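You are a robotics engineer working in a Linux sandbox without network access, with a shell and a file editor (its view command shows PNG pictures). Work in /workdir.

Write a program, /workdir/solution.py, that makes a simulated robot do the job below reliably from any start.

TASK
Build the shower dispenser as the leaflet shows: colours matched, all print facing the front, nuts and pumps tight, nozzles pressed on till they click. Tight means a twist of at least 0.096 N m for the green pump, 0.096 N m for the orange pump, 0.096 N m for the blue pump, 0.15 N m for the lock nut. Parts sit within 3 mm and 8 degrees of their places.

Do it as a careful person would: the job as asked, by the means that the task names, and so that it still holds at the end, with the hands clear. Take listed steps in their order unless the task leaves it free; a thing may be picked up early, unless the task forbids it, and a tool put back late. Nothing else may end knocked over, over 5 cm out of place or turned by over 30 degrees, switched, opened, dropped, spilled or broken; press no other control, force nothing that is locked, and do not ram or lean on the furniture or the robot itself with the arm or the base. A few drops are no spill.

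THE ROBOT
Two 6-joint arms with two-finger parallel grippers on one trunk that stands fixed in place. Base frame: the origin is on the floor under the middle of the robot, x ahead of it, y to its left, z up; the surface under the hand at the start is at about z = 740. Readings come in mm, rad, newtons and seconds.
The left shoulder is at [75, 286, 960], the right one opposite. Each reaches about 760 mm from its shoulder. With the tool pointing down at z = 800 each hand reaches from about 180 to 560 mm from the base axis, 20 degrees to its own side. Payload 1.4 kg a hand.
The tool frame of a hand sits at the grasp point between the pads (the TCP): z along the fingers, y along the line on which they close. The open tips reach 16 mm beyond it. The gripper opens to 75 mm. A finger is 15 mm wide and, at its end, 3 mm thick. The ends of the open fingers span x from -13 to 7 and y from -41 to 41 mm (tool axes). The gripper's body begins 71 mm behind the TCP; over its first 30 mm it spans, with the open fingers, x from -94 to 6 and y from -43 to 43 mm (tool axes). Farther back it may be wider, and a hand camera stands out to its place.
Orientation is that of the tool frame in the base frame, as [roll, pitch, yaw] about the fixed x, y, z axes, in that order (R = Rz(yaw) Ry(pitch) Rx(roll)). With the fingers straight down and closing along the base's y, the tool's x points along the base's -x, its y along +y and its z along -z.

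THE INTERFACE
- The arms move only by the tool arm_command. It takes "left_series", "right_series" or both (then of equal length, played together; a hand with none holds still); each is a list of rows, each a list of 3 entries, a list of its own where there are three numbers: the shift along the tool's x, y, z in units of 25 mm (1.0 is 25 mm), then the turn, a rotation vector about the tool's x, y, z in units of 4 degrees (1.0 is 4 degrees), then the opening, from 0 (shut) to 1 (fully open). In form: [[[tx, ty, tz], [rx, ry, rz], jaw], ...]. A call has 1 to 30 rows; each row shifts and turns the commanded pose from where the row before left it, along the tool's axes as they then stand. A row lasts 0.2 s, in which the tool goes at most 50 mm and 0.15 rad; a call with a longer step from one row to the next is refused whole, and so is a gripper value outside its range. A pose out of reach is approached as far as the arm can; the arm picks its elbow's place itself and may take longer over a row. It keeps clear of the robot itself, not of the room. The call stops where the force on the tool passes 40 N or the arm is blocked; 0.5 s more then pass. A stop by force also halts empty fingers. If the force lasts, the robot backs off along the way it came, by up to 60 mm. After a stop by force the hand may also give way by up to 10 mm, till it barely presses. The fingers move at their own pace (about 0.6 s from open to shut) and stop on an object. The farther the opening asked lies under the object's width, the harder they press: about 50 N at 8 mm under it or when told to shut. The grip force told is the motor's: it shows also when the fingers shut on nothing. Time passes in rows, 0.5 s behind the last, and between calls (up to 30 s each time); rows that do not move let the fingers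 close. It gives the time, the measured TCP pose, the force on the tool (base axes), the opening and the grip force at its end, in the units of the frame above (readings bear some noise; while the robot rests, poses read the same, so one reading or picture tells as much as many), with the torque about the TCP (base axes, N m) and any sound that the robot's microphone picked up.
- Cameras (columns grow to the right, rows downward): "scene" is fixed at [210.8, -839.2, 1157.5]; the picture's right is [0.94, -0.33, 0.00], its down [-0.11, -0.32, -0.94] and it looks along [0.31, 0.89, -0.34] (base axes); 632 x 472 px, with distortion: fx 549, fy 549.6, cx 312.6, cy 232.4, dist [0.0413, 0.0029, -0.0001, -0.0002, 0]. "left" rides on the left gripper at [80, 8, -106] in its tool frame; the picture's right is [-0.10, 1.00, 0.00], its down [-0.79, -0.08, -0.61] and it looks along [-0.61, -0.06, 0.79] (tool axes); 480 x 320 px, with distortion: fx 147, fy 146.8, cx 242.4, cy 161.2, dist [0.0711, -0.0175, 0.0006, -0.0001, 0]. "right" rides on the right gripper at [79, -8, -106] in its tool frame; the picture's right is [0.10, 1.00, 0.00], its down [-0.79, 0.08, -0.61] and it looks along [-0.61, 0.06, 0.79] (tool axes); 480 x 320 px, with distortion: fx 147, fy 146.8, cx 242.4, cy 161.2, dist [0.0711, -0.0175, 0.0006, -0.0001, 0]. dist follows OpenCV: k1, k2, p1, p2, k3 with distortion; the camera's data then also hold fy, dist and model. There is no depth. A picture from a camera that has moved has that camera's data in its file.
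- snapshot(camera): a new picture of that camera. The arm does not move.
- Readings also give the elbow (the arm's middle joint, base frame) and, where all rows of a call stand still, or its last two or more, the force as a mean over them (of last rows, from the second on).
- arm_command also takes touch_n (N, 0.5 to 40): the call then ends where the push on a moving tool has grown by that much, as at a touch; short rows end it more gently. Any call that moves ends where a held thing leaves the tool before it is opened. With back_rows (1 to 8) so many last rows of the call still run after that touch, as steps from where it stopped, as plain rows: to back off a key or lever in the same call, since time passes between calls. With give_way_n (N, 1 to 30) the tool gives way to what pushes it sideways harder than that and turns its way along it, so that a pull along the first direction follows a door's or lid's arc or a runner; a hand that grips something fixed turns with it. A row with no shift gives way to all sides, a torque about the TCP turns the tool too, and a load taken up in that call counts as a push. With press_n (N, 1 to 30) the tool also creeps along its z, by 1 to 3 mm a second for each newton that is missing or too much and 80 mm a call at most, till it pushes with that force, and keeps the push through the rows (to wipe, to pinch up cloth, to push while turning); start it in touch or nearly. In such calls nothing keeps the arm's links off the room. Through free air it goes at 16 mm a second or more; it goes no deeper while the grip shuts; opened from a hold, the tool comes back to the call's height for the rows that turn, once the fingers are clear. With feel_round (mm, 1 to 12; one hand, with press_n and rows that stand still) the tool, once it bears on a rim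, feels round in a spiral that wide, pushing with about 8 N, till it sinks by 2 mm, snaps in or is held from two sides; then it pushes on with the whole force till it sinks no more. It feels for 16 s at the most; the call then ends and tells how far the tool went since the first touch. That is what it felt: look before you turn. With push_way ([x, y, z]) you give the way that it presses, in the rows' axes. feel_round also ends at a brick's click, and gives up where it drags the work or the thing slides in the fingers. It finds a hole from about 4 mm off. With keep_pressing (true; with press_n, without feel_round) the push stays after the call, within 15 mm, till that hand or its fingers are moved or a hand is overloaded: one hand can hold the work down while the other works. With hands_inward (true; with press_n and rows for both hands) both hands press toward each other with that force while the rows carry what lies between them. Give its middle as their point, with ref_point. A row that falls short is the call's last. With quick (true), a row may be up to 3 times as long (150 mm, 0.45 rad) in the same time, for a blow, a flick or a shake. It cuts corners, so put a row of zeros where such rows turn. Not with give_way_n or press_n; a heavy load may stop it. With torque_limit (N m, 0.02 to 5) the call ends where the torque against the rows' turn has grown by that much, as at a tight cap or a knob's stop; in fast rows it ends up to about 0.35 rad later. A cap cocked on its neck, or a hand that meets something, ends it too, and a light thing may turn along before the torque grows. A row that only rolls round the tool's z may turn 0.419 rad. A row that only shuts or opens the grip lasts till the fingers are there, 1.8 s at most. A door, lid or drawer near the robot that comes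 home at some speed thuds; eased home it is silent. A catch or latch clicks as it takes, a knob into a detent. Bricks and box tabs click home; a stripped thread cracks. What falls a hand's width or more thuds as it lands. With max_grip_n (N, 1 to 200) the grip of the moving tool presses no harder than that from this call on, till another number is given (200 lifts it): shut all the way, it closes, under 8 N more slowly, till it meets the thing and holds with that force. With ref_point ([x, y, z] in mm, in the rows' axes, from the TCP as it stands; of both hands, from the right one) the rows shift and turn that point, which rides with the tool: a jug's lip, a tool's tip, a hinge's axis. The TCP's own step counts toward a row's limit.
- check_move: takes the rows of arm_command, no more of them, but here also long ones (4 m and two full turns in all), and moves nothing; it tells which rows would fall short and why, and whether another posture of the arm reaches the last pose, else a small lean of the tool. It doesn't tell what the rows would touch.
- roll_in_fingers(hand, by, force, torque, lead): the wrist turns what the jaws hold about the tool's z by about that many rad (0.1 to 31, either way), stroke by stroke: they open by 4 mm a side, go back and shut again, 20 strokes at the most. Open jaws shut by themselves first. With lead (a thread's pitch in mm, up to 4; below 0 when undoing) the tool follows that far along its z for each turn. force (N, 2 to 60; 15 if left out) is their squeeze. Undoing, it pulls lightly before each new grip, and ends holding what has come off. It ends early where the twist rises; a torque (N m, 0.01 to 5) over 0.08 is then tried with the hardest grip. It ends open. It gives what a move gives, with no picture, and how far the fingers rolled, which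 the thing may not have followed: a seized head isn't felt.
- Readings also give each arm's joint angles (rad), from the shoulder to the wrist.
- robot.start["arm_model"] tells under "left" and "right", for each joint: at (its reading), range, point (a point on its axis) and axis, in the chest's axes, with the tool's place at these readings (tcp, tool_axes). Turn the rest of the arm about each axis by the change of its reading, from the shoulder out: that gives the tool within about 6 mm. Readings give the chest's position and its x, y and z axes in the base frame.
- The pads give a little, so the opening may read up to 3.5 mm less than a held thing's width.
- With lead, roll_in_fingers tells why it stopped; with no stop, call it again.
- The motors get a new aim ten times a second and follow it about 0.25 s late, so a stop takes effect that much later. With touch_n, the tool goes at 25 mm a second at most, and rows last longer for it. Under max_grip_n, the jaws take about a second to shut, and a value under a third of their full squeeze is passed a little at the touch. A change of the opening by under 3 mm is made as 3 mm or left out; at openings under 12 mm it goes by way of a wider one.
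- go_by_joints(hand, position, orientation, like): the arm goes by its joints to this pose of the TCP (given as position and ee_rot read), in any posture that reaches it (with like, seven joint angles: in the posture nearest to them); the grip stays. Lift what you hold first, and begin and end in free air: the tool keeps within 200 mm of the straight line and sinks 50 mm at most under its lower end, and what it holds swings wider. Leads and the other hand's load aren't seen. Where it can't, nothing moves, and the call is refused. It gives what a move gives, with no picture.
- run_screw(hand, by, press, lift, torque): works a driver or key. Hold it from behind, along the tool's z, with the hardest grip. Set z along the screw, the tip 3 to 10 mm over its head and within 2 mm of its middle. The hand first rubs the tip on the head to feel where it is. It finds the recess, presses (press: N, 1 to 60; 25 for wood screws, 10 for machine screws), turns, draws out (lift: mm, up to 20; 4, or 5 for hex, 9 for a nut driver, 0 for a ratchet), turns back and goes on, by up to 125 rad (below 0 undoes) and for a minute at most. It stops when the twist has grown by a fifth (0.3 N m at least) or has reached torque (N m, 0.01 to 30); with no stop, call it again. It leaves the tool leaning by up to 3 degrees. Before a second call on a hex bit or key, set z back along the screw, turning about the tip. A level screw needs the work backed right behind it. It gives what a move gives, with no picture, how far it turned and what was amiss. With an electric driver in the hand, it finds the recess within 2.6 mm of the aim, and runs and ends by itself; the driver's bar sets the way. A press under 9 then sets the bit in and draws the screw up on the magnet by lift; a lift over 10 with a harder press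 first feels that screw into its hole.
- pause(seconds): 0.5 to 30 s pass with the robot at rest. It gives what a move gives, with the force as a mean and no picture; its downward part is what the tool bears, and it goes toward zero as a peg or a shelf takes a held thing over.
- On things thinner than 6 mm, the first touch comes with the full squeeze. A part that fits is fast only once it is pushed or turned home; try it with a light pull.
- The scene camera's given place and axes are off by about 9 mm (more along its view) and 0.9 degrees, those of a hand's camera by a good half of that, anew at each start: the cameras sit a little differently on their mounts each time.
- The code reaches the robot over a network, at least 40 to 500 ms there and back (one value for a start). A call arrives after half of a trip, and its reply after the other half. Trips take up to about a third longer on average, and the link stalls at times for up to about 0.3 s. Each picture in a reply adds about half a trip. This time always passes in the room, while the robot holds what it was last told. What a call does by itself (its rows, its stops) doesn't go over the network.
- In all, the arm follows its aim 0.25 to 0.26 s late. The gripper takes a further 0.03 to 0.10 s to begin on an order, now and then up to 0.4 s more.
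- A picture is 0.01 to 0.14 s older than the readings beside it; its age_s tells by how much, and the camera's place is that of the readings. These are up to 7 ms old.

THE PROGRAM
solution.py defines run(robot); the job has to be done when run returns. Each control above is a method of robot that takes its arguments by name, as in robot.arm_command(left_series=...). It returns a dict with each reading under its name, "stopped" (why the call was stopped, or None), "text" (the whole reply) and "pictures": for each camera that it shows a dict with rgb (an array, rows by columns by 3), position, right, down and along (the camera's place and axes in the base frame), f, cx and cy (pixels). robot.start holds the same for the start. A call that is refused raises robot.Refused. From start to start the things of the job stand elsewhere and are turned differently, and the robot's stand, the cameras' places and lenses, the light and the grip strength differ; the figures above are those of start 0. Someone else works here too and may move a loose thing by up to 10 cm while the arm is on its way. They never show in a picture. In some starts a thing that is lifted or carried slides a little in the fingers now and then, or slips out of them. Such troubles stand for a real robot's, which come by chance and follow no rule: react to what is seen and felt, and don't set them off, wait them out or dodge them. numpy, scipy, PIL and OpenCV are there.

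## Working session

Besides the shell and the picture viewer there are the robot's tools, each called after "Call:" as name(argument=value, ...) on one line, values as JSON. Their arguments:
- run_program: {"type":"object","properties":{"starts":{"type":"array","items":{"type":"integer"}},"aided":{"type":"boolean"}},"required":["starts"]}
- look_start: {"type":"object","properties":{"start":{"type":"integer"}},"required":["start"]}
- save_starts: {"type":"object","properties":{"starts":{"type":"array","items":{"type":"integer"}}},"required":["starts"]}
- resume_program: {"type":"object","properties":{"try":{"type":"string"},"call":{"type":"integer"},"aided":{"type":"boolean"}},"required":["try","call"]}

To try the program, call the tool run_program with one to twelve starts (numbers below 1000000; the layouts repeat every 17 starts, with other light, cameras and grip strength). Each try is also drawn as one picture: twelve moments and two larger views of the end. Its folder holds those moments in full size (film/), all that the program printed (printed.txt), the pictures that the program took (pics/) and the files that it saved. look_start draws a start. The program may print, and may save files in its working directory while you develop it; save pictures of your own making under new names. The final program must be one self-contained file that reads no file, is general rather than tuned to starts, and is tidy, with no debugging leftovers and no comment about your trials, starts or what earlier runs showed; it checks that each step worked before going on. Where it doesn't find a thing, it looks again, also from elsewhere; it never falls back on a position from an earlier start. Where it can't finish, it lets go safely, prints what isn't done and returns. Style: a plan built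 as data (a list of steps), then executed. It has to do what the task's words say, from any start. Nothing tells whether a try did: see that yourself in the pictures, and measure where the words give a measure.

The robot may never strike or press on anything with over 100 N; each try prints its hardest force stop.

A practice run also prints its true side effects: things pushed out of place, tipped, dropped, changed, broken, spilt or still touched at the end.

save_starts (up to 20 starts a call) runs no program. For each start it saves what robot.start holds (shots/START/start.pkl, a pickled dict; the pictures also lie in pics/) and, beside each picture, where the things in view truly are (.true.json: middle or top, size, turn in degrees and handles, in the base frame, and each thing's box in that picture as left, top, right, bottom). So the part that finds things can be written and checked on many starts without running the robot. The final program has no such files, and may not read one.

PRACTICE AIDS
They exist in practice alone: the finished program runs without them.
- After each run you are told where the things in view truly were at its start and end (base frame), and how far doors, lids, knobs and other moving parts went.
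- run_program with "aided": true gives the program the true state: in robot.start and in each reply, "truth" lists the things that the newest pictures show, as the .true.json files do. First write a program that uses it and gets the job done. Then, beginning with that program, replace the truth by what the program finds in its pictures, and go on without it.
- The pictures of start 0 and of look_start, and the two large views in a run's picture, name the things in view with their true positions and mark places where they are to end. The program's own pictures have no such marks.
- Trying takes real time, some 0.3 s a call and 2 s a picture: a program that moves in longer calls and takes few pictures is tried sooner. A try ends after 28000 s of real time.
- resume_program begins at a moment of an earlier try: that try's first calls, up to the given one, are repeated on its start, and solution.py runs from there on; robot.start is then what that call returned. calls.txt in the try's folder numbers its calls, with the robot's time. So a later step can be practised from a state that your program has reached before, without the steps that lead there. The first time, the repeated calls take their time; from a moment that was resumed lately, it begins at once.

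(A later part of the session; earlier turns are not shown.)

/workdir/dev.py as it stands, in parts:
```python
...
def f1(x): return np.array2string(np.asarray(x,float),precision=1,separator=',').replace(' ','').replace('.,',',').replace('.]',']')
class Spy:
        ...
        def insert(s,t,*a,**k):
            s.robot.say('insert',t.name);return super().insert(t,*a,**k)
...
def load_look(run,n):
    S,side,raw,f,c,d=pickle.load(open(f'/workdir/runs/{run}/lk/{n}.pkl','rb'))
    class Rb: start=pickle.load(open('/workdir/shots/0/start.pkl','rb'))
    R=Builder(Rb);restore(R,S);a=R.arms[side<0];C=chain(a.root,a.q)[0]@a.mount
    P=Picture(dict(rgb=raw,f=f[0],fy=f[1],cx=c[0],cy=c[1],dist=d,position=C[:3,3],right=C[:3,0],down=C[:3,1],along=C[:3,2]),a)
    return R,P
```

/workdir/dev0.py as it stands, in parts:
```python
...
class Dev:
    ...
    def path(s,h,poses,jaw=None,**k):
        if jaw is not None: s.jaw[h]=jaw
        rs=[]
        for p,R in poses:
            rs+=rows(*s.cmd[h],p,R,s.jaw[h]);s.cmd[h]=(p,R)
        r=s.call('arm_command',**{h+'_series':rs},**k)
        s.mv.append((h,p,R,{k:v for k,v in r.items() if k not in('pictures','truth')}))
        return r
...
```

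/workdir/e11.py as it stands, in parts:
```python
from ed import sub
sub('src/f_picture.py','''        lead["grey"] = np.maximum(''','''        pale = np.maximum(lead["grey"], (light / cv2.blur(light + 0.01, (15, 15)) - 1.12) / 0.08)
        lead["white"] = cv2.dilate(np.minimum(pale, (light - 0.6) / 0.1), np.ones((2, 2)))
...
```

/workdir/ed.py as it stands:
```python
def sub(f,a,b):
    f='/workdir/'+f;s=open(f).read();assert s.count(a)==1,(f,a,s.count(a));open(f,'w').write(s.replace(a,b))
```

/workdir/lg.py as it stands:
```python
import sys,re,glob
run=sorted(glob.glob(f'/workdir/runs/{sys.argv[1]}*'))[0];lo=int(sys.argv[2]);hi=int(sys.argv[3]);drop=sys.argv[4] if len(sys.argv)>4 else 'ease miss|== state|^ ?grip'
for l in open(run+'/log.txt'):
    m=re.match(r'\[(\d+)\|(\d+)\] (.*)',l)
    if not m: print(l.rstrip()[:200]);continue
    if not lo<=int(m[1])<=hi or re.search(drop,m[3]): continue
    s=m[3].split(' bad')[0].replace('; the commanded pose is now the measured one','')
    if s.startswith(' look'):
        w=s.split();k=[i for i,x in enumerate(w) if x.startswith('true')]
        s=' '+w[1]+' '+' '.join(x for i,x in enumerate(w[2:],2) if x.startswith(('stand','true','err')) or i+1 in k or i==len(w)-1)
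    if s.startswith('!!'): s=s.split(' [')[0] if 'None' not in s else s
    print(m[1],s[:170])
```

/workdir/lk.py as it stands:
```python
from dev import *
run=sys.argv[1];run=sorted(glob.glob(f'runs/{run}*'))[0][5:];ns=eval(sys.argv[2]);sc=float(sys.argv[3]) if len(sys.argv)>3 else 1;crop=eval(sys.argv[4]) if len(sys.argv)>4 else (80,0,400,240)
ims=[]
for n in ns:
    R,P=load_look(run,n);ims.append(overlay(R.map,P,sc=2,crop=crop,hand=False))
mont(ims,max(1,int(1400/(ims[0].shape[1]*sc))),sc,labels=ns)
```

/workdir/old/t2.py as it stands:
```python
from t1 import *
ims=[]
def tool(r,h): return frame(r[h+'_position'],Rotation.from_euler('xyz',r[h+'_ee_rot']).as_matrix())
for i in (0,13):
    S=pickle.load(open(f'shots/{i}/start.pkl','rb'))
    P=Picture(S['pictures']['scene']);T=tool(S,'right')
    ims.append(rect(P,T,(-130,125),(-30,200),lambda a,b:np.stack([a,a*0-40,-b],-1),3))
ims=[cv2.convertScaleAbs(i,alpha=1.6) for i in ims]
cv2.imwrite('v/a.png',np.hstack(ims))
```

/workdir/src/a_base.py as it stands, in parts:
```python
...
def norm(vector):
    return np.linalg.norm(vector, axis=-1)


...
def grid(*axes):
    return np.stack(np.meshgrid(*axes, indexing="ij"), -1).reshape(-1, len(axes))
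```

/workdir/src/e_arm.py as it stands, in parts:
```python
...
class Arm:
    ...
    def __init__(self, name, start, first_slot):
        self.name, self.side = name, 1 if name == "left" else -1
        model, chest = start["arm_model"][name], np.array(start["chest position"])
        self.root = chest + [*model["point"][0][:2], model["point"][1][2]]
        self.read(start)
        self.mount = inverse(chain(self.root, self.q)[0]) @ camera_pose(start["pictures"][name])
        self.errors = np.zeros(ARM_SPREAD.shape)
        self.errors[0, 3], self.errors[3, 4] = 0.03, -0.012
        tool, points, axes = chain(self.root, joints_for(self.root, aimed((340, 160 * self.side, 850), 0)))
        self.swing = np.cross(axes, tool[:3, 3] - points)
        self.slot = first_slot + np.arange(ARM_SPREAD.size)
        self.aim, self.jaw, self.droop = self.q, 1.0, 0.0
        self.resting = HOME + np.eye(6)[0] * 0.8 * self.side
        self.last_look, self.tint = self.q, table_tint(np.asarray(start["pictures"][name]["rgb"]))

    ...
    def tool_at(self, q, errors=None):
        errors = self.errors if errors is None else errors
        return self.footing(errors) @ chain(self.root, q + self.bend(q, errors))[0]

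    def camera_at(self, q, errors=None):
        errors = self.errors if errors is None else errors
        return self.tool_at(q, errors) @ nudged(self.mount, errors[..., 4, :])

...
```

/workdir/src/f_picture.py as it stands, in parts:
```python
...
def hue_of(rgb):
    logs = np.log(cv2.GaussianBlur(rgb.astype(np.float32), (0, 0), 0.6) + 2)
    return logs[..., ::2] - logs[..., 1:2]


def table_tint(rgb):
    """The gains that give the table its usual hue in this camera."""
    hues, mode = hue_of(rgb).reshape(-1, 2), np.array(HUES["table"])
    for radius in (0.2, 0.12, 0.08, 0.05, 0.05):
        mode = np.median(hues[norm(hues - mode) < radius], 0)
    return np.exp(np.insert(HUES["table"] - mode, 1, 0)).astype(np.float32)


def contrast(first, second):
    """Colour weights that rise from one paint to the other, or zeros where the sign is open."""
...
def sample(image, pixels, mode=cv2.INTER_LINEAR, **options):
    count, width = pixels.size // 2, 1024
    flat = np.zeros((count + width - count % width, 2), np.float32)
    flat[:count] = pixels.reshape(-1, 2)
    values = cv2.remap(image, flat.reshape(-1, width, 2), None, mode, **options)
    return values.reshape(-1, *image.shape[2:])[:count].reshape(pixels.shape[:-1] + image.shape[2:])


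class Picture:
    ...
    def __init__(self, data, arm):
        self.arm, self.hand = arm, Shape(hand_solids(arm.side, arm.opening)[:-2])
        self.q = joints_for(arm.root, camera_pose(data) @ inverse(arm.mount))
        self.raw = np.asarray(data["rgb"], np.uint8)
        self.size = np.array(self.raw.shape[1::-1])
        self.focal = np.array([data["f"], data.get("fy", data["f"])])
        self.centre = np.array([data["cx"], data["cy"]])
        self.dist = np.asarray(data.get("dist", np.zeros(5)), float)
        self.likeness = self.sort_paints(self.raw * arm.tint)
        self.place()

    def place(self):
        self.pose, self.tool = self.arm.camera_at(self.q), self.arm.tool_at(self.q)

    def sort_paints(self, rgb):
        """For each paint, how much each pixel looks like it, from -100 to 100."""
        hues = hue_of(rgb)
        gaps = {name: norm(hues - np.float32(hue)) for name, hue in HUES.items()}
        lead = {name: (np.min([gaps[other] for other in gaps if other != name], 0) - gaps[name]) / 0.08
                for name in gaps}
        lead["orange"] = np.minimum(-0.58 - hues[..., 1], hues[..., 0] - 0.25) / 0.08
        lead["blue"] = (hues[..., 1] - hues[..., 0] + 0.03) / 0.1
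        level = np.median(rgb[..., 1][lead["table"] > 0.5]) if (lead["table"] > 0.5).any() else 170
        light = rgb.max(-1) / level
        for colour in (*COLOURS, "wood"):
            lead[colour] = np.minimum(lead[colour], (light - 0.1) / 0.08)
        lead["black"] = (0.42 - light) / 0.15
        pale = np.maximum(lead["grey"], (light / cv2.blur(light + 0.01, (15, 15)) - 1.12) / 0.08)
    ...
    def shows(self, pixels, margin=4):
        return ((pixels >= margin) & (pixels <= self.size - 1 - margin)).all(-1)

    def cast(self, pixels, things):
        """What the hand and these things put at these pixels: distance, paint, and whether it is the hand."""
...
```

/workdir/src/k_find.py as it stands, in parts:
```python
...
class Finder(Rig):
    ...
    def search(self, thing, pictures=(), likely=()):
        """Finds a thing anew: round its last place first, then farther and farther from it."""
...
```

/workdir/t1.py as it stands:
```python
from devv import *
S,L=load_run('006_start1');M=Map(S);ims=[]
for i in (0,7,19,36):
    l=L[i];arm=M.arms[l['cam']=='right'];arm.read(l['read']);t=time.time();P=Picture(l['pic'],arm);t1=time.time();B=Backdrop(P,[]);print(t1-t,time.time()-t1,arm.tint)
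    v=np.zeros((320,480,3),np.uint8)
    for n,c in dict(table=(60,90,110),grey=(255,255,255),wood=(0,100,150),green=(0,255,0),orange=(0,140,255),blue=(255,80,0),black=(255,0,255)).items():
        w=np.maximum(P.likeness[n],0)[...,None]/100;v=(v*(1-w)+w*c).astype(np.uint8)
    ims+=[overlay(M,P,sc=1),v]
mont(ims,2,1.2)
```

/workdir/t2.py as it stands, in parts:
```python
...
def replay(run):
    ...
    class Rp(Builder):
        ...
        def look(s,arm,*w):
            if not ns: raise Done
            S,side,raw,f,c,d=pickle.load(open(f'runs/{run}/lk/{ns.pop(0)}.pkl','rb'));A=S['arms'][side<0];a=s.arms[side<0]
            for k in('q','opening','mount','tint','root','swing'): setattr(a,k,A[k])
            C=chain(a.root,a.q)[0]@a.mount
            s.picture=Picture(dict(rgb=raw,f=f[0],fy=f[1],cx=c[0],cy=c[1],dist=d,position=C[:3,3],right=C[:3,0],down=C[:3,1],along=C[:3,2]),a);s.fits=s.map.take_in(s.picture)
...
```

View /workdir/v/m.png

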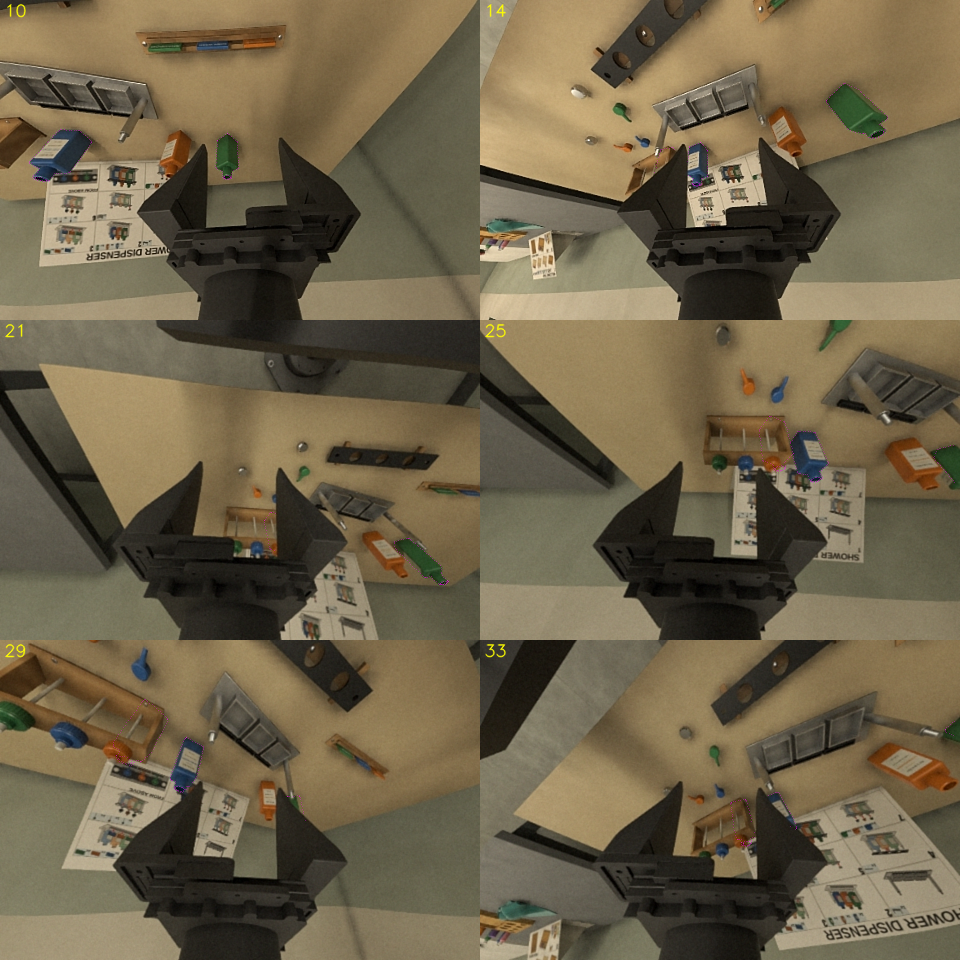

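```bash
cd /workdir; cat > q.py <<'E'
from dev import *
for run in sorted(glob.glob('runs/025*')+glob.glob('runs/024*')):
    S=pickle.load(open(sorted(glob.glob(run+'/st/*.pkl'))[0],'rb'));print(run[5:],*[f1(10*a['tint']) for a in S['arms']],end=' | ')
    ns=sorted(int(os.path.basename(f)[:-4]) for f in glob.glob(f'{run}/lk/*.pkl'))[:14];T={1:[],-1:[]}
    for n in ns:
        _,side,raw,*_=pickle.load(open(f'{run}/lk/{n}.pkl','rb'));T[side].append(table_tint(raw)[::2]*10)
    print(*[f1(np.median(T[k],0))+f1(np.ptp(T[k],axis=0)) for k in T if T[k]])
E
python3 q.py; ls runs/025_start1022/pics | head -5
```

```text
024_start103 [11.2,10,9.1] [9.8,10,10.1] | [11.1,9.1][1.5,1.4] [10.5,9][1.3,1.7]
024_start120 [10.9,10,8.9] [10,10,9.7] | [10.9,8.9][1.5,1.4] [9.9,9.7][0.1,0.1]
024_start137 [11,10,9.1] [10.2,10,9.8] | [11,9.1][1.5,1.4] [10.2,9.9][0.1,0.1]
024_start154 [10.4,10,9.7] [10.3,10,9.8] | [10.4,9.8][0,0.1] [10.3,9.8][0.2,0.2]
024_start171 [11,10,9] [10,10,9.9] | [11,9.1][1.6,1.5] [10,9.8][0.8,1.7]
024_start188 [11.2,10,8.9] [10.1,10,9.9] | [11.1,8.9][1.6,1.4] [10,9.9][0.9,1.7]
024_start205 [9.9,10,10.1] [10,10,10] | [9.9,10.1][1.6,1.4] [10.7,8.8][1.3,1.7]
024_start222 [11,10,9] [10,10,9.5] | [11,9][1.6,1.4] [9.9,9.6][0.2,0.2]
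024_start239 [10.2,10,9.5] [9.7,10,9.6] | [10.2,9.5][0.1,0.2] [9.7,9.6][0.7,1.5]
024_start256 [11,10,8.9] [10,10,9.7] | [11,9][1.5,1.5] [10.3,9.2][0.8,1.6]
024_start273 [9.5,10,9.9] [9.9,10,9.1] | [9.5,10][1.5,1.4] [9.9,9.2][0.1,0.2]
024_start86 [10.1,10,9.3] [10,10,9.9] | [10.1,9.3][1.4,1.4] [10.6,8.8][1.2,1.6]
025_start1020 [9.7,10,10] [10,10,9.8] | [11.1,8.8][1.6,1.4] [10,9.7][0.1,0.1]
025_start1022 [11,10,9.2] [11,10,8.6] | [10.8,9.2][1.5,1.6] [10.7,9][1.2,1.7]
025_start1023 [10.9,10,9.1] [9.9,10,10.2] | [10.5,9.2][1.5,1.8] [9.9,10.2][1.3,1.7]
025_start1025 [9.5,10,10] [9.6,10,10] | [10.3,8.8][1.5,1.8] [10.2,8.8][1.2,1.6]
025_start1026 [10,10,9.7] [10.7,10,9.4] | [10,9.7][0.1,0.1] [10.6,9.4][0.2,0.1]
025_start1028 [10.1,10,9.7] [10.3,10,8.9] | [10,9.7][0.1,0.1] [10.2,8.7][0.5,0.5]
025_start1029 [9.9,10,10.3] [9.7,10,9.8] | [9.9,10.3][1.5,1.6] [9.8,9.7][1.3,1.2]
025_start1031 [10,10,9.8] [10.2,10,9.6] | [10,9.8][0.1,0.2] [10.1,9.6][0.1,0.1]
025_start1032 [9.9,10,9.9] [10,10,9.6] | [9.9,9.8][1.6,1.3] [10,9.7][0.1,0.1]
025_start1033 [9.8,10,10] [9.8,10,9.7] | [9.8,10][1.5,1.4] [9.8,9.7][0.8,1.4]
025_start1035 [9.9,10,9.8] [10.2,10,9.5] | [9.9,9.8][0.1,0.1] [10.1,9.6][0.2,0.2]
025_start1036 [9.7,10,10.3] [10.2,10,10] | [10.6,9][1.6,1.9] [10.2,10][1.4,1.2]
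000_left.json
000_left.png
000_right.json
000_right.png
000_scene.json
```

```bash
cd /workdir; cat ed.py; cat > e14.py <<'E'
from ed import sub
sub('src/f_picture','''def table_tint(rgb):
    """The gains that give the table its usual hue in this camera."""
    hues, mode = hue_of(rgb).reshape(-1, 2), np.array(HUES["table"])
    for radius in (0.2, 0.12, 0.08, 0.05, 0.05):
        mode = np.median(hues[norm(hues - mode) < radius], 0)
    return np.exp(np.insert(HUES["table"] - mode, 1, 0)).astype(np.float32)


''','')
sub('src/f_picture','''        self.likeness = self.sort_paints(self.raw * arm.tint)
        self.place()

    def place(self):
        self.pose, self.tool = self.arm.camera_at(self.q), self.arm.tool_at(self.q)
''','''        self.place()
        if arm.tint is None:
            arm.tint = self.table_tint()
        self.likeness = self.sort_paints(self.raw * arm.tint)

    def place(self):
        self.pose, self.tool = self.arm.camera_at(self.q), self.arm.tool_at(self.q)

    def table_tint(self):
        """The gains that give the table its usual hue in this camera."""
        pixels = self.pixels(grid(np.arange(220, 600, 6), np.arange(-500, 500, 6), [TABLE]))
        pixels = pixels[self.shows(pixels)]
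        hues = sample(hue_of(self.raw), pixels[~self.cast(pixels, [])[2]])
        mode = np.median(hues, 0)
        for radius in (0.12, 0.08, 0.05, 0.05):
            mode = np.median(hues[norm(hues - mode) < radius], 0)
        return np.exp(np.insert(HUES["table"] - mode, 1, 0)).astype(np.float32)
''')
sub('src/e_arm','self.last_look, self.tint = self.q, table_tint(np.asarray(start["pictures"][name]["rgb"]))','self.last_look, self.tint = self.q, None')
E
PYTHONPATH=. python3 e14.py; sed -i "s/for k in('q','opening','mount','tint','root','swing'): setattr/for k in('q','opening','mount','root','swing'): setattr/" t2.py
cat > q.py <<'E'
from dev import *
for run in sorted(glob.glob('runs/025*')+glob.glob('runs/024*'))[::2]:
    ns=sorted(int(os.path.basename(f)[:-4]) for f in glob.glob(f'{run}/lk/*.pkl'))[:14];T={1:[],-1:[]}
    for n in ns[::2]:
        R,P=load_look(run[5:],n);T[P.arm.side].append(P.table_tint()[::2]*100)
    print(run[5:],*[f1(T[k][0])+f1(np.ptp(T[k],axis=0)) for k in T if T[k]])
E
python3 q.py; python3 t2.py 025_start1022
```

```text
def sub(f,a,b):
    f='/workdir/'+f;s=open(f).read();assert s.count(a)==1,(f,a,s.count(a));open(f,'w').write(s.replace(a,b))
025_start1022 52s gauge [-1.42 -2.72] -0.18 ssta:0.6/0 gfla:0.9/-1 gnam:0.1/-0 ofla:0.9/0 onam:1.7/1 bfla:0.9/0 bnam:1.0/0 bbar:0.3/0 gpum:0.9/0 gnoz:0.3/-1 opum:0.7/0 onoz:0.1/-1 bpum:1.1/0 bnoz:0.9/-2 fnut:488.8/0 snut:129.5/0 MISSING ['rack', 'leaflet']
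fnut   [1,0] snut  t90 [1,0] gfla 0  [0,0,-1.3,-2] gnam 0  [0,0,0,0] ofla 0  [2,-0.1,0,-1.3] onam 1  [0,0,0,0] bfla 1  [2,-0.9,0,-0.9] bnam 0  [0,0,0,0] leaflet -90Traceback (most recent call last):
  File "/workdir/e14.py", line 2, in <module>
    sub('src/f_picture','''def table_tint(rgb):
    ~~~^^^^^^^^^^^^^^^^^^^^^^^^^^^^^^^^^^^^^^^^
        """The gains that give the table its usual hue in this camera."""
        ^^^^^^^^^^^^^^^^^^^^^^^^^^^^^^^^^^^^^^^^^^^^^^^^^^^^^^^^^^^^^^^^^
    ...<5 lines>...
    
    
    ''','')
    ^^^^^^^
  File "/workdir/ed.py", line 2, in sub
    f='/workdir/'+f;s=open(f).read();assert s.count(a)==1,(f,a,s.count(a));open(f,'w').write(s.replace(a,b))
                      ~~~~^^^
FileNotFoundError: [Errno 2] No such file or directory: '/workdir/src/f_picture'
Traceback (most recent call last):
  File "/workdir/q.py", line 5, in <module>
    R,P=load_look(run[5:],n);T[P.arm.side].append(P.table_tint()[::2]*100)
                                                  ^^^^^^^^^^^^
AttributeError: 'Picture' object has no attribute 'table_tint'
```

```bash
cd /workdir; python3 lg.py 025_start1028 170 250 '== state|ease miss' | cut -c1-130 | head -60
```

```text
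172  grip [31.7] -> 31.7 0.0
174  l stand:.80 ofla:.86 true[0.1,8,71]y0t0 err[0.1,0.4,0.2]
174 STEP blue flask
174 inspect blue flask [0,0,-2,-2]
176  l bfla:.90 true[-247,114.3,65]y-98t0 err[0.7,2.4,-0]
176  inspected [0.9,-2,-2,0]
176 take blue flask left [592.8,321.4,740] head -67 pitch 50 w 22.9
178  l bfla:.93 true[-247,114.3,65]y-98t0 err[0.8,1.7,-0.2]
181  grip [0] -> 22.7 59.7
183  l bfla:.91 true[-245.1,110.3,107]y-98t1 err[0.6,2.1,0.1]
186  l stand:.79 bfla:.88 true[64.1,7.9,114]y-1t0 err[-0.7,3.1,0.7]
186 insert blue flask
188  l stand:.69 bfla:.82 true[61.1,6.9,96]y0t0 err[-0.9,3.1,0.6]
190  l stand:.73 bfla:.80 true[60.1,7,103]y0t0 err[-0.4,1.8,-0]
192  l stand:.74 bfla:.83 true[64.1,6.9,103]y0t1 err[-1.2,1.5,-0.1]
194  grope 25 at [69.3,6.7,25.4] miss [7.3,-1.3,1.5] [-0.2,-0.7,-0.1]
195  grope 25 at [65.8,7.3,25.3] miss [3.8,-0.7,1.4] [-0.1,-0.1,-0.2]
195  feel_in False [0,0,0] -0.1
198  l stand:.66 bfla:.79 true[67.1,4.8,98]y1t3 err[-0.4,1.7,0.2]
200  l stand:.74 bfla:.78 true[60.2,9,101]y1t0 err[-0.5,1.2,0]
202  l stand:.76 bfla:.78 true[61.1,7.9,102]y1t0 err[-1,1.1,0.8]
204  l stand:.71 bfla:.74 true[61.1,6.9,96]y1t0 err[-1.2,2.3,0.1]
206  grope 25 at [66.8,3.8,25.6] miss [4.8,-4.2,1.7] [-0.8,-0.8,-0.4]
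207  grope 25 at [67,7,25.4] miss [5,-1,1.5] [-0.5,-0.6,-0.4]
207  feel_in False [0,0,0] -0.0
210  l stand:.74 bfla:.82 true[67.1,6.8,104]y1t2 err[-1.9,2.9,-0.2]
212  l stand:.75 bfla:.81 true[63.2,8.9,101]y1t1 err[-1,3,0.2]
214  l stand:.78 bfla:.80 true[61.1,6.9,102]y1t0 err[-0.6,2.1,-0.5]
216  l stand:.74 bfla:.82 true[65.2,9.9,105]y2t1 err[-1.4,2.9,0.3]
218  grope 25 at [65.9,5.8,25] miss [3.9,-3.5,1.1] [-0.7,-0.7,-0.1]
219  grope 25 at [69,6.6,25.4] miss [7,-2.7,1.5] [-0.7,-0.8,-0.1]
219  feel_in False [0,1.3,0] -0.0
222  l stand:.74 bfla:.77 true[66.1,3.8,101]y2t2 err[-2.7,4.2,-0]
224  l stand:.75 bfla:.81 true[63.1,4.9,103]y2t2 err[-1.5,2.2,0]
226  grope 25 at [63.6,4.3,24.9] miss [1.6,-2.4,1] [-0.2,-0.4,-0.2]
227  grope 25 at [63.6,7.3,24.8] miss [1.6,0.6,0.9] [0.3,-0.2,-0.2]
227  feel_in False [-0,-1.3,-0] -0.6
230  l stand:.75 bfla:.78 true[68.1,4.8,101]y3t3 err[-2.5,3.6,-0.3]
232  l stand:.75 bfla:.82 true[65.1,4.9,103]y3t2 err[-1.5,3,-0.1]
234  l stand:.82 bfla:.85 true[60.1,7,100]y3t1 err[-0.9,1.7,-0]
236  l stand:.78 bfla:.85 true[60.1,6,100]y3t1 err[-0.7,2,-0.3]
238  grope 25 at [70.5,6,25.4] miss [7.2,-2,1.5] [-0.1,-1,-0.3]
239  grope 25 at [67.9,4.2,25.6] miss [4.6,-3.8,1.7] [-0.2,-0.6,-0.2]
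239  feel_in False [1.3,0,0] 0.2
242  l stand:.77 bfla:.79 true[66.1,4.8,99]y3t2 err[-1.6,3.6,-0.5]
244  l stand:.82 bfla:.82 true[61.1,5.9,101]y3t1 err[-1.2,2.9,0.4]
246  grope 25 at [61.8,4.9,24.6] miss [1.1,-3.1,0.7] [-0.8,-0.3,-0.3]
247  grope 25 at [65.4,4.5,25.1] miss [4.7,-3.5,1.2] [-0.6,-0.9,-0.3]
247  feel_in False [-1.3,-0,-0] -0.3
248 TROUBLE blue flask the blue flask did not go in ['attempt', 'set_in', 'bring', 'insert', 'insert']
248 STEP blue flask
```

```bash
cd /workdir; sed -i "s#f='/workdir/'+f;#f='/workdir/'+f+('' if f.endswith('.py') else '.py');#" ed.py; PYTHONPATH=. python3 e14.py; python3 q.py; python3 t2.py 025_start1022;  python3 lk.py 025_start1028 "[186,192,222,230]" 0.8 "(80,0,400,240)"
```

```text
024_start103 [97.7,103.1][1.9,1.9] [96.8,102.7][0.3,0.4]
024_start137 [95.5,102][1.2,1.8] [101.3,99][0.4,0.8]
024_start171 [96.4,102.9][1.5,2.3] [99.5,99.4][0.3,1.1]
024_start205 [99.2,100.3][1.3,1.8] [98.3,100.5][0.5,0.7]
024_start239 [102.5,94.6][1.2,3.2] [96.2,98.2][0.4,1.3]
024_start273 [95.5,99.3][1.2,2] [98.6,92][0.5,1.2]
025_start1020 [97.4,99.1][2.1,2] [99.8,96.9][1,1]
025_start1023 [95.6,103.5][1.3,1.6] [98.2,102.3][0.4,0.6]
025_start1026 [99.7,95.9][1.9,0.7] [106.5,93.7][1.1,0.1]
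025_start1029 [99.3,102.1][1.6,1.3] [98.1,97.1][1,0.4]
025_start1032 [99.1,97.9][1.8,2.3] [99.7,96.7][0.7,0.3]
025_start1035 [98.9,97.9][1.6,1.9] [101.1,95.4][0.9,1]
025_start1022 50s gauge [-0.95 -2.46] -0.32 ssta:4.0/0 gfla:10.0/-2 gnam:5.8/-1 ofla:9.1/-1 onam:4.6/-0 bfla:4.7/0 bnam:5.5/-1 bbar:7.0/-1 gpum:4.1/0 gnoz:3.7/-1 opum:3.6/0 onoz:4.2/-0 bpum:3.6/0 bnoz:3.5/-2 fnut:4.8/0 snut:3.5/0 MISSING []
fnut   [1,0] snut   [1,0] gfla -1  [0,0,-1.3,-2] gnam -1  [0,0,0,0] ofla -1  [1,0,0,-0.5] onam 0  [0,0,0,0] bfla 1  [2,-0.9,0,-0.9] bnam -1  [0,0,0,0] leaflet -91
```

View /workdir/v/m.png

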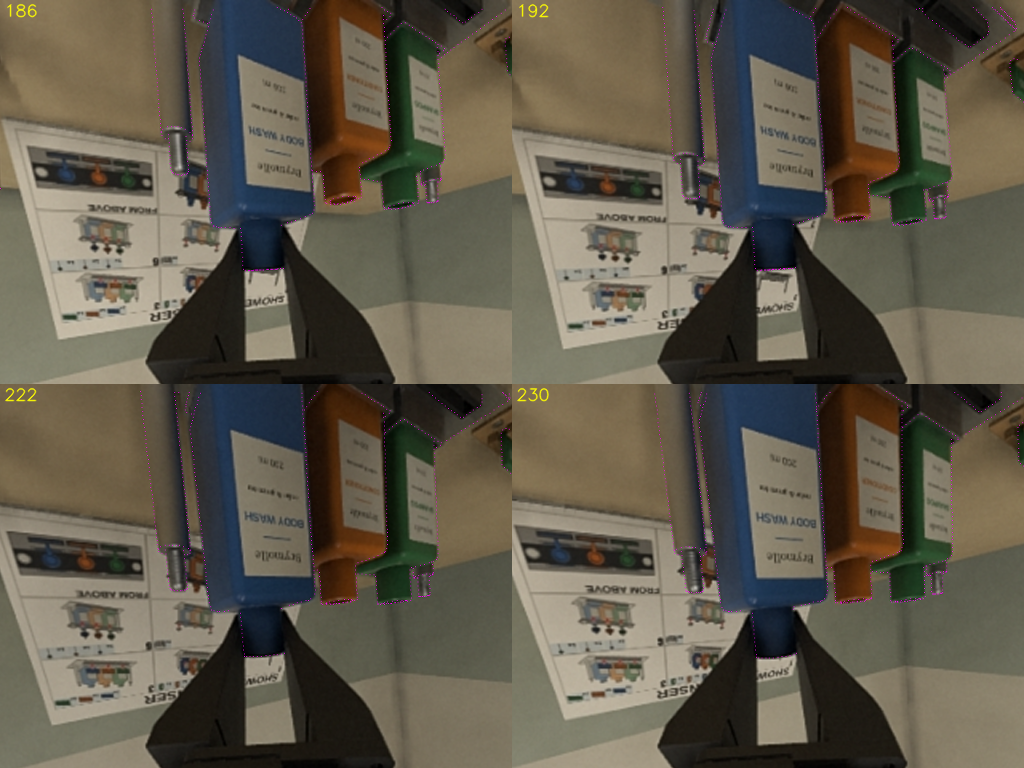

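```bash
cd /workdir; cat > q.py <<'E'
import re,glob,collections
D=collections.defaultdict(list)
for run in sorted(glob.glob('runs/025*')):
    pitch={};cur=None
    for l in open(run+'/log.txt'):
        if m:=re.search(r'take (\w+ \w+|bar) (left|right) .* pitch (\d+)',l): pitch[m[1]]=int(m[3])
        if m:=re.search(r'\] insert (.*)',l): cur=[0,0];D[(m[1].split()[-1],round(pitch[m[1]],-1))].append(cur)
        if 'slot_in' in l: cur=None
        if cur is not None:
            if ' grope' in l: cur[0]+=1
            if 'feel_in False' in l: cur[1]+=1
for k in sorted(D): print(k,' '.join(f'{a}'+(f'/{b}' if b else '') for a,b in D[k]))
E
python3 q.py; grep -h ' press ' runs/025*/log.txt | cut -d']' -f2- | cut -c1-110
```

```text
('bar', 20) 1 0 0
('bar', 30) 1 0 2/1 0
('flask', 20) 0 0 3/1 4/1 1 0 1 1 2 1 1 6/3 0 1 0 0 0 0 0
('flask', 30) 0
('flask', 40) 1 0 0 1 1 0 3/1 0
('flask', 50) 0 12/6 12/6 12/6 4/2 0
('flask', 60) 0
('nozzle', 10) 1
('nozzle', 20) 3 1 1 1 1 2 1
('nozzle', 30) 2 1 2 2 2
('nozzle', 40) 6/1 1 1 1
('nozzle', 50) 2
('nut', 10) 2/1
('nut', 20) 0 0 1 1
('nut', 30) 0 0 1
('nut', 40) 1 1
('nut', 50) 0 1
('pump', 30) 0 1 1 0 0 1 1 0 1 0 0 1 0 0 0 0 0 0 0 0 1 0 1 1
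('pump', 40) 0 1 0 0 0 1 0 0 1 0 0 0 0 0 0 0 0 1 0 0 0 0 0 0 0 0 1
('pump', 50) 0 1 1
  press False soft 4.9 calls 3 [-0.7,-0.7,-8.9] [-0.4,1,-0.3] [-3.5,-1.6,19.1]
  press True soft 3.8 calls 3 [1.3,0.3,-9.7] [-0.3,0.1,-0.2] [-3.3,-1.9,22]
  press True soft 3.9 calls 4 [-0.7,-0.6,-15.4] [-0.2,1.5,-0] [-1.6,1.7,22.9]
  press True soft 4.9 calls 2 [-1.8,-0.3,-10.4] [0.1,1.6,0.3] [-1.8,0,14.9]
  press True soft 4.4 calls 2 [-0.3,-0.2,-8.1] [-0.3,0.1,0.1] [-3.6,-1.2,19.6]
  press True soft 3.5 calls 3 [0.7,0.3,-10.3] [-0.3,0.1,0.1] [-4.6,-1.9,23.7]
  press True soft 3.2 calls 3 [0.6,-0.8,-8.9] [-0.5,0.4,0] [-2.6,-0.5,22.9]
  press True soft 3.9 calls 3 [1.1,0.5,-11.3] [0.4,0.5,0] [-3.1,1,21.2]
  press False soft 4.6 calls 3 [-0.1,-1,-8.1] [-0.3,0.8,-0.1] [-4,1,21.4]
  press False soft 4.7 calls 3 [-1.1,0.1,-4.8] [-0,0.8,-0.2] [-4.5,0.8,21.7]
  press False soft 4.7 calls 3 [-2,-0.2,-6.8] [-0.2,0.9,-0.1] [-3.4,0.1,20.5]
  press True soft 3.9 calls 3 [1.6,-1.2,-10.5] [-0.2,0.4,-0.4] [-3,1.4,22.4]
  press True soft 3.0 calls 3 [-2.9,0.6,-11.5] [0.5,0.5,-0.1] [1.4,-0.9,22.4]
  press True soft 3.4 calls 2 [0.1,0.4,-8] [-0.1,-0.2,-0] [-1.7,1.4,17]
  press False soft 4.1 calls 4 [1.5,-1.2,-10.4] [-0.2,0.8,-0.4] [-3.7,-0.5,21.4]
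  press True soft 4.3 calls 3 [2.6,0.6,-11.1] [0.2,0.4,0.2] [-4.3,0.5,19.6]
  press True soft 4.7 calls 3 [-1.1,0.2,-13.5] [-0.4,1.2,-0.1] [-2.1,1.1,18.9]
  press True soft 3.9 calls 3 [-0.4,0.6,-12.8] [-0.4,0.9,0] [-1.7,-0.5,21.3]
```

```bash
cd /workdir; python3 lg.py 025_start1020 505 526 '== state' | cut -c1-170; echo; python3 lg.py 025_start1026 640 700 '== state|ease miss' | grep -v 'bad$' | cut -c1-120 | tail -32
```

```text
505  r stand:.77 gnoz:.62 true[-62.9,-5.1,172]y1t1 err[-0.1,0.3,0.8]
506  ease miss [-0.2,0.2,0] [-0.1,-0.2,-0.1] lag [-4.4,-1.9,-7.2,6.6,7,4.6]
507  r stand:.77 gnoz:.69 true[-62,-3.1,177]y1t0 err[-0,0.1,0.5]
508  ease miss [0.7,0.3,1.6] [0.2,-0.4,-0.1] lag [-4.2,2.3,-9.6,11.8,8.5,5.4]
509  grope 1 at [2.2,1.5,133.1] miss [-0.3,-0.9,0.6] [-0.1,0.1,-0.1]
510  grope 25 at [0.8,-2.4,130.9] miss [0.8,-2.4,-1.6] [-0.4,0.1,-0]
511  r stand:.76 gnoz:.62 true[-60.9,-4.1,165]y1t2 err[-0.5,-0.8,0.6]
511  feel_in True [0,0,0] -2.2
514  press False soft 4.9 calls 3 [-0.7,-0.7,-8.9] [-0.4,1,-0.3] [-3.5,-1.6,19.1]
516  r stand:.77 gnoz:.51 true[-62,-3.1,162]y1t2 err[-0,-0.9,0.5]
516 TROUBLE green nozzle the green nozzle did not click ['attempt', 'click_on']
516 STEP green nozzle
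517 set_down green nozzle [341.7,103.4,740] -60 0
518 !! arm_command stopped in row 10 (right hand): the force on the tool passed its limit at 48 N (the readings are from after the stop)
518 TROUBLE green nozzle the arm was stopped: stopped in row 10 (right hand): the force on the tool passed its limit at 48 N (the readings are from after the stop) ['atte
518 STEP green nozzle
518 set_down green nozzle [341.7,103.4,740] -60 0
519 !! go_by_joints None ['stops so far: 1, the hardest at 48 N']
520 !! go_by_joints None ['stops so far: 1, the hardest at 48 N']
521 !! arm_command stopped in row 6 (right hand): the force on the tool passed its limit at 44 N (the readings are from after the stop)
521 TROUBLE green nozzle the arm was stopped: stopped in row 6 (right hand): the force on the tool passed its limit at 44 N (the readings are from after the stop) ['attem
521 STEP orange nozzle
521 set_down green nozzle [371.7,-196.6,740] -60 0
522 !! go_by_joints None ['stops so far: 2, the hardest at 48 N']
523 !! go_by_joints None ['stops so far: 2, the hardest at 48 N']
524 !! arm_command None ['stops so far: 2, the hardest at 48 N']
525  r gnoz:.53 true[-56,2.4,161]y18t11 err[104.5,-35.9,-15.9]
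525 TROUBLE orange nozzle the green nozzle has swung in the fingers ['attempt', 'empty_hands', 'put_aside', 'set_down', 'set_down', 'correct']
525 STEP orange nozzle
526 !! arm_command None ['stops so far: 2, the hardest at 48 N']
526 set_down green nozzle [367.4,-192.3,740] -30 0

652  r stand:.87 onoz:.67 true[1.9,-3,167]y3t6 err[-2.1,-1.3,0]
654  r stand:.87 onoz:.67 true[2.9,-3.1,166]y3t6 err[-2.7,-1.1,0.9]
656  r stand:.84 onoz:.61 true[2.9,-3.1,166]y3t5 err[-3,-1.6,1]
658  grope 1 at [2,0,128.3] miss [-0.5,-2.5,-4.2] [-0.8,-0.1,0.1]
659  r stand:.84 onoz:.53 true[3,-2.1,163]y3t4 err[-2.7,-1,0.6]
659  feel_in True [0,0,0] -4.7
662  press False soft 4.7 calls 3 [-1.1,0.1,-4.8] [-0,0.8,-0.2] [-4.5,0.8,21.7]
664  r stand:.86 onoz:.54 true[2,-1,163]y3t4 err[-2.3,-0.8,0.4]
664 TROUBLE orange nozzle the orange nozzle did not click ['attempt', 'click_on']
664 STEP orange nozzle
667  r stand:.82 onoz:.69 true[1.9,-3,167]y3t6 err[-2.6,-1.5,0.3]
667 insert orange nozzle
669  r stand:.83 onoz:.62 true[1.9,-3,167]y3t5 err[-2.9,-1.4,0.3]
671  r stand:.80 onoz:.60 true[1.9,-4,167]y3t5 err[-3,-1,0]
673  r stand:.83 onoz:.61 true[1.9,-4,167]y3t5 err[-2.9,-1.7,0.2]
675  r stand:.81 onoz:.56 true[1.9,-4,167]y3t4 err[-3,-1.4,-0]
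677  grope 1 at [1,0.9,129] miss [-1.5,-1.6,-3.5] [-0.6,0,-0.1]
678  r stand:.85 onoz:.58 true[2,-1,164]y3t4 err[-2.3,-1.2,-0.1]
678  feel_in True [0,0,0] -4.3
681  press False soft 4.7 calls 3 [-2,-0.2,-6.8] [-0.2,0.9,-0.1] [-3.4,0.1,20.5]
683  r stand:.84 onoz:.65 true[2,-1,161]y3t4 err[-0.2,3.3,-9.8]
685  grip [29.9] -> 29.9 0.1
687  r stand:.72 bpum:.80 true[62.1,7.9,91]y27t0 err[-0.2,-0.2,1.2]
688  r stand:.76 bpum:.79 true[62.1,7.9,91]y27t0 err[-0.2,-0.2,1.2]
688 STEP blue nozzle
688 take blue nozzle right [470.6,-260.4,740.2] head -29 pitch 30 w 21.2
690  r bnoz:.79 true[242.5,-28.2,9]y-1t0 err[-0.8,0.8,1]
693  grip [0] -> 20.8 52.1
695  r bnoz:.65 true[242.5,-30.2,52]y-1t0 err[-1.3,1.8,1]
697  r stand:.73 bnoz:.67 true[60.9,-4.1,190]y3t1 err[-2.2,-0.2,0.8]
697 insert blue nozzle
699  r stand:.73 bnoz:.70 true[61,-3.1,179]y4t1 err[-2,-0.8,1.1]
```

```bash
cd /workdir; python3 lg.py 025_start1023 352 420 '== state|ease miss' | grep -v 'bad$' | cut -c1-120 | grep -v '^[0-9]*  [rl] $' | awk '!/stroke/ || (++n%3==1)' | head -50; python3 lg.py 025_start1026 500 556 '== state' | grep -v '^[0-9]*  [rl] $' | cut -c1-120 | head -50
```

```text
352  winding right 20 -172.5 120.0
354  r stand:.79 bnam:-1.00 true[61.2,-33.9,20]y-1t0 err[0.3,0.6,-0.7]
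357  grip [0,200] -> 20.8 50.7
358  stroke 120 twist -0.013 lag 0.06 tq 0.07 open 20.8 pad [-2.7,-2.6,5.1]
361  stroke 120 twist -0.024 lag 0.11 tq 0.00 open 20.8 pad [-0.2,0.2,12.3]
364  stroke 120 twist 0.018 lag 0.17 tq 0.03 open 20.8 pad [-0.9,-0.9,12.4]
367  stroke 120 twist 0.020 lag 0.15 tq 0.05 open 20.8 pad [-1.3,-0.6,13.4]
370  stroke 120 twist 0.008 lag 0.12 tq 0.06 open 20.5 pad [-1.1,-0.7,13.8]
373  stroke 120 twist 0.044 lag 0.20 tq 0.05 open 20.1 pad [-1.3,-1.2,16]
376  stroke 120 twist 0.061 lag 0.19 tq 0.09 open 20.1 pad [-1.3,-1.2,14.6]
377 STEP first nut
378  grip [9] -> 9.9 0.0
379  winding right 20 -172.5 120.0
381  r stand:.79 bnam:-1.00 true[61.2,-33.9,20]y-1t0 err[0.3,0.6,-0.7]
384  grip [0,200] -> 20.8 51.0
385 !! arm_command stopped in row 9 (right hand): the held thing left the tool
385 TROUBLE first nut the arm was stopped: stopped in row 9 (right hand): the held thing left the tool ['attempt', 'scre
385 STEP first nut
388  grip [9] -> 9.9 0.0
389  winding right 20 -172.5 120.0
391  r stand:.83 bnam:-1.00 true[61.2,-33.9,20]y-1t0 err[0.3,0.6,-0.7]
394  grip [0,200] -> 20.8 50.7
396  stroke 45 twist 0.305 lag 0.44 tq 0.33 open 20.5 pad [-1.6,0.5,9.9]
398  grip [29.5] -> 29.4 0.0
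400  r stand:.87 bnam:-1.00 true[61.8,-32.8,20]y0t0 err[-0.3,-0.5,-0.7]
400 STEP second nut
400 take second nut right [470.1,-396.7,739.6] head -91 pitch 10 w 21.4
402  r snut:.63 true[279.2,21.6,11]y-177t89 err[-0,4.6,-2.6]
404  grip [0] -> 15.5 50.3
404 TROUBLE second nut the fingers did not close on the second nut ['attempt', 'screw_on', 'bring', 'fetch', 'take', 'ta
404 STEP second nut
405  grip [24.5] -> 24.5 0.0
406 search second nut [469.2,-395.6,747.6]
418  found [474.7,-369.6,750.9] tilt 91 yaw -16 [0.5,0] true[254.9,28.4,11]y-10t89 err[-0.1,-0.6,0.9]
418 inspect second nut [0.5,0]
420  r snut:.73 true[254.9,28.4,11]y-10t89 err[-0.8,-1.4,0.2]
420  inspected [1.3,0]
420 take second nut right [481.4,-371.5,750.6] head -19 pitch 50 w 21.4
500  ease miss [-0.5,-0.2,0.9] [0.2,-0,0.2] lag [4,-2.1,-7.2,0.6,-7.2,-5.4]
501  r stand:.72 bpum:.79 true[61.1,7.9,116]y28t1 err[0.2,0.8,2.1]
501  feel_in True [0,0,0] -5.2
501 insert blue pump
502  ease miss [-0,-0.2,-0.8] [-0,-0,0.2] lag [3,-6.9,-6.1,2.4,-3.6,-6.6]
503  r stand:.71 bpum:.76 true[62.1,7.9,112]y28t2 err[0.1,1.3,2]
504  ease miss [1.2,1.4,5.2] [0.3,-0.4,-0] lag [1.5,-1.4,4.9,-5.2,-3.1,-3.3]
505  grope 25 at [1.1,-2.8,25.8] miss [1.1,-2.8,-4.7] [-0.8,-0.3,-0]
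506  r stand:.72 bpum:.74 true[62.1,7.9,97]y28t1 err[0.3,0,1.8]
506  feel_in True [0,0,0] -6.4
508  grip [39.9] -> 39.9 0.2
509  winding right 20 -172.5 142.5
511  r stand:.55 bpum:.81 true[62.1,6.9,97]y28t0 err[0.3,1.2,0.6]
513  ease miss [-1.3,-0.3,-4.3] [-0.3,0.6,0.2] lag [-0.5,-10.5,2.4,-4.7,-0.6,-3]
514  grip [0,21] -> 39.9 19.3
514 TROUBLE blue pump the blue pump is not on its thread ['attempt', 'screw_on', 'screw_down']
514 STEP blue pump
515  grip [48.9] -> 49.0 0.1
516 search blue pump [492.3,-80.5,837]
528  found [492.6,-80.3,838.8] tilt 0 yaw -1 [0] true[62.1,7.9,97]y27t0 err[0.8,1.1,2.2]
528  winding right 20 -172.5 142.5
530  r stand:.56 bpum:.86 true[62.1,7.9,97]y27t0 err[1.1,1.4,1.8]
532  ease miss [-1.1,-1.3,-7.6] [-0.4,0.8,0.1] lag [1.7,-15.1,-2.1,0,-0.9,-3.6]
533  grip [0,21] -> 40.3 18.7
533 TROUBLE blue pump the blue pump is not on its thread ['attempt', 'screw_on', 'screw_down']
533 STEP blue pump
534  grip [49.3] -> 49.3 0.1
535 search blue pump [493.1,-80.7,838.3]
547  found [492.1,-79.8,838.3] tilt 0 yaw -1 [0] true[62.1,7.9,97]y27t0 err[0.6,0.8,1.7]
547  winding right 20 -172.5 142.5
549  r stand:.56 bpum:.87 true[62.1,7.9,97]y27t0 err[0.8,1.1,1.5]
551  ease miss [0.1,-0.4,-5.5] [-0.2,0.6,0.2] lag [1,-16.7,9.1,-4.4,-1.1,-5]
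552 !! arm_command stopped in row 1 (right hand): the held thing left the tool
552 TROUBLE blue pump the arm was stopped: stopped in row 1 (right hand): the held thing left the tool ['attempt', 'scre
552 STEP blue pump
555  grip [39.7] -> 39.7 0.1
556  winding right 20 -172.5 142.5
```

```bash
cd /workdir; f(){ python3 lg.py $1 $2 $3 '== state' | grep -v '^[0-9]*  [rl] $' | cut -c1-140; echo; }; f 025_start1029 336 362; f 025_start1031 424 448; f 025_start1033 33 58; f 025_start1035 40 230 | grep -v 'STEP\|search' | head -40
```

```text
336  ease miss [1.2,0,3] [0.1,-0.9,-0] lag [-4.2,26.9,-24.2,18.6,-6.8,8.8]
338  grip [47.8] -> 47.8 0.1
340  l stand:.89 bnam:.85 true[61.9,-33.2,20]y0t0 err[-0.4,-0.1,-1.2]
340 STEP first nut
340 take first nut left [370.6,-92,739.6] head -53 pitch 20 w 21.4
342  l fnut:.86 true[159.4,-77.6,8]y-17t0 err[-0.6,-0,-1.3]
343  ease miss [-1.5,4.1,1] [-0.1,-0.4,-0.2] lag [-1.6,22.5,-40.9,25.2,-2.7,5.6]
344  ease miss [-4.1,5.3,-5.6] [0.6,0.4,-0.2] lag [-0.7,17.3,-46.5,25.5,-2,6.5]
344 TROUBLE first nut the fingers did not get round the first nut ['attempt', 'screw_on', 'bring', 'fetch', 'take', 'take', 'close_on']
344 STEP first nut
345 search first nut [370.2,-92,747.6]
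358  found [370.4,-91.8,747.6] tilt 2 yaw -150 [1.7,0] true[159.4,-77.6,8]y-17t0 err[-0.5,-0.3,-1]
358 take first nut left [370.1,-91.8,739.6] head 2 pitch 28 w 21.4
361  l fnut:.69 true[159.4,-77.6,8]y-17t0 err[-0.9,-0.7,-1]

425  l stand:.96 bnam:.75 true[62.2,-32.8,20]y0t0 err[-0,0.1,-0.4]
425 STEP first nut
425 take first nut right [253.2,-280.6,740] head -75 pitch 20 w 21.4
428  r fnut:.47 true[198.6,-157.2,8]y28t0 err[3.5,1.2,0.2]
430  ease miss [-4.7,-5.4,10.7] [-0.7,1.1,0.3] lag [15,54.2,7.8,-74.9,8.7,-22.3]
431  ease miss [-2.8,-5.4,13.2] [-0.7,0.8,0.6] lag [15.6,64.3,13,-83.4,9.8,-27.7]
431 TROUBLE first nut the fingers did not get round the first nut ['attempt', 'screw_on', 'bring', 'fetch', 'take', 'take', 'close_on']
431 END cpu 108.881478046 pics 143

33 unknown []
33 STEP stand
33 slide [466.7,-44.1,89.7] -> [440,-42,-90]
33  hold left 37 of 44 to [440,-42] -61
36  l stand:.83
37  ease miss [1.1,-0.9,2.6] [-0.4,-0.1,0] lag [-1.7,4.2,1.7,0.9,3.9,-0.1]
38  ease miss [0.7,-1.1,0.9] [0,-0.3,-0.2] lag [0.7,1.6,6,1.1,-1.4,1.9]
39  grip [0] -> 14.5 49.6
40  ease miss [1.8,-1.2,3.1] [-0.2,-0.5,-0.1] lag [-0.9,-55,-27.1,-45.5,12.2,3.8]
42 !! arm_command stopped in row 6 (left hand): the held thing left the tool
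42 TROUBLE stand the stand slipped out of the fingers ['attempt', 'slide_stand', 'slide_along', 'slide_along', 'drag_along', 'follow', 'send
42 STEP stand
45  grip [9] -> 9.9 0.1
46 search stand [452,-63.2,836.4]
58  found [433.4,-28,805.1] tilt 0 yaw 0 [0] 
58 slide [433.4,-27.9,32.5] -> [440,-42,-90]
58  hold right 30 of 30 to [440,-42] -90

41  grip [23.4] -> 23.4 0.1
43  r stand:.77
43  slid est [476.8,-36.2] -90 true [478,-31,740] -90
43 inspect green flask [0.3,-2,-0.7,0]
46  l gfla:.76 true[-246,-201,42]y-124t71 err[-5.5,-4.8,-4.9]
46  inspected [1.3,-2,-0.7,0]
46 take green flask left [224.5,243.8,760.2] head -43 pitch 59 w 22.9
48  l gfla:.60 true[-246,-201,42]y-124t71 err[-6.9,-4.4,-4.6]
50  ease miss [-0.4,-0.2,-0.3] [-0,-0.2,0] lag [0.3,2.5,-4.8,5,0.7,0.3]
51  grip [0] -> 0.0 44.7
51 TROUBLE green flask the fingers did not close on the green flask ['attempt', 'set_in', 'bring', 'fetch', 'take', 'take', 'close_on']
52  grip [9] -> 9.9 0.0
65  found [266,208.5,772] tilt 84 yaw -91 [1,-2,0,0] true[-244,-210,32]y-90t83 err[-4.9,-3.7,-0.8]
65 TROUBLE green flask no grasp takes the green flask to its place ['attempt', 'set_in', 'bring', 'fetch', 'next_carry']
78  found [267,209.6,772.3] tilt 83 yaw -85 [1,-2,0,0] true[-244,-210,32]y-90t83 err[-5.9,-2.5,-0.5]
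78 TROUBLE green flask no grasp takes the green flask to its place ['attempt', 'set_in', 'bring', 'fetch', 'next_carry']
79 take orange flask left [370.4,119.5,740.3] head 61 pitch 35 w 22.9
81  l ofla:.90 true[-154,-105,65]y165t0 err[-1.3,-0.4,1]
83  ease miss [-2.5,-0.2,-0.5] [-0.1,0.3,-0.1] lag [2.9,4.4,-7.8,1.3,5,-0.2]
84  ease miss [0.7,-0.8,-1.6] [-0.1,-0.1,0.1] lag [2.4,-2,-4.4,6.1,2.9,-3.2]
85  grip [0] -> 22.2 57.9
87  l ofla:.90 true[-154,-105,107]y165t1 err[-1.8,-0.4,2.4]
89  l stand:.80 ofla:.63 true[1,7,109]y0t1 err[0.7,0.5,-0.2]
89 insert orange flask
90  ease miss [-1.6,-0.8,-0.7] [-0,0.1,-0.2] lag [2.6,1.7,-15.9,4.1,-2.7,0.9]
91  l stand:.80 ofla:.59 true[0,7,100]y-1t0 err[1.4,0.2,-0.1]
92  ease miss [-0.6,-0.2,2.7] [-0.2,-0.2,-0.1] lag [2.2,8.7,-18,4.1,-2.4,1.8]
93  l stand:.77 ofla:.60 true[-1,7,104]y-1t0 err[1.6,0.6,-0.8]
94  ease miss [-0.1,-0.3,-5.9] [0.2,0.1,0] lag [3.2,1,-30,19.1,-4.7,0.1]
95  l stand:.79 ofla:.55 true[0,8,79]y-1t1 err[1,0.1,-0.5]
95  feel_in True [0,0,0] -11.9
96  ease miss [-1.1,-0.1,2] [0.1,0.1,0.2] lag [3.6,10.5,-16.9,0.5,-4.4,-4.1]
98  grip [31.2] -> 31.2 0.0
100  l stand:.76 ofla:.68 true[0,8,71]y-1t0 err[0.6,0.1,-0.1]
100 inspect blue flask [0.4,-0.6,-2,-0.3]
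103  r bfla:.95 true[141,-124,65]y103t0 err[-0.8,-1,0.3]
103  inspected [1.2,-0.6,-2,-0.3]
103 take blue flask right [352.3,-175.9,740.1] head 88 pitch 25 w 22.9
105  r bfla:.95 true[141,-124,65]y103t0 err[-0.8,-0.2,0.4]
106  ease miss [0.1,-0.6,0.7] [-0.2,-0.1,-0.3] lag [-0.4,2.3,0.6,-0.9,4.6,5]
```

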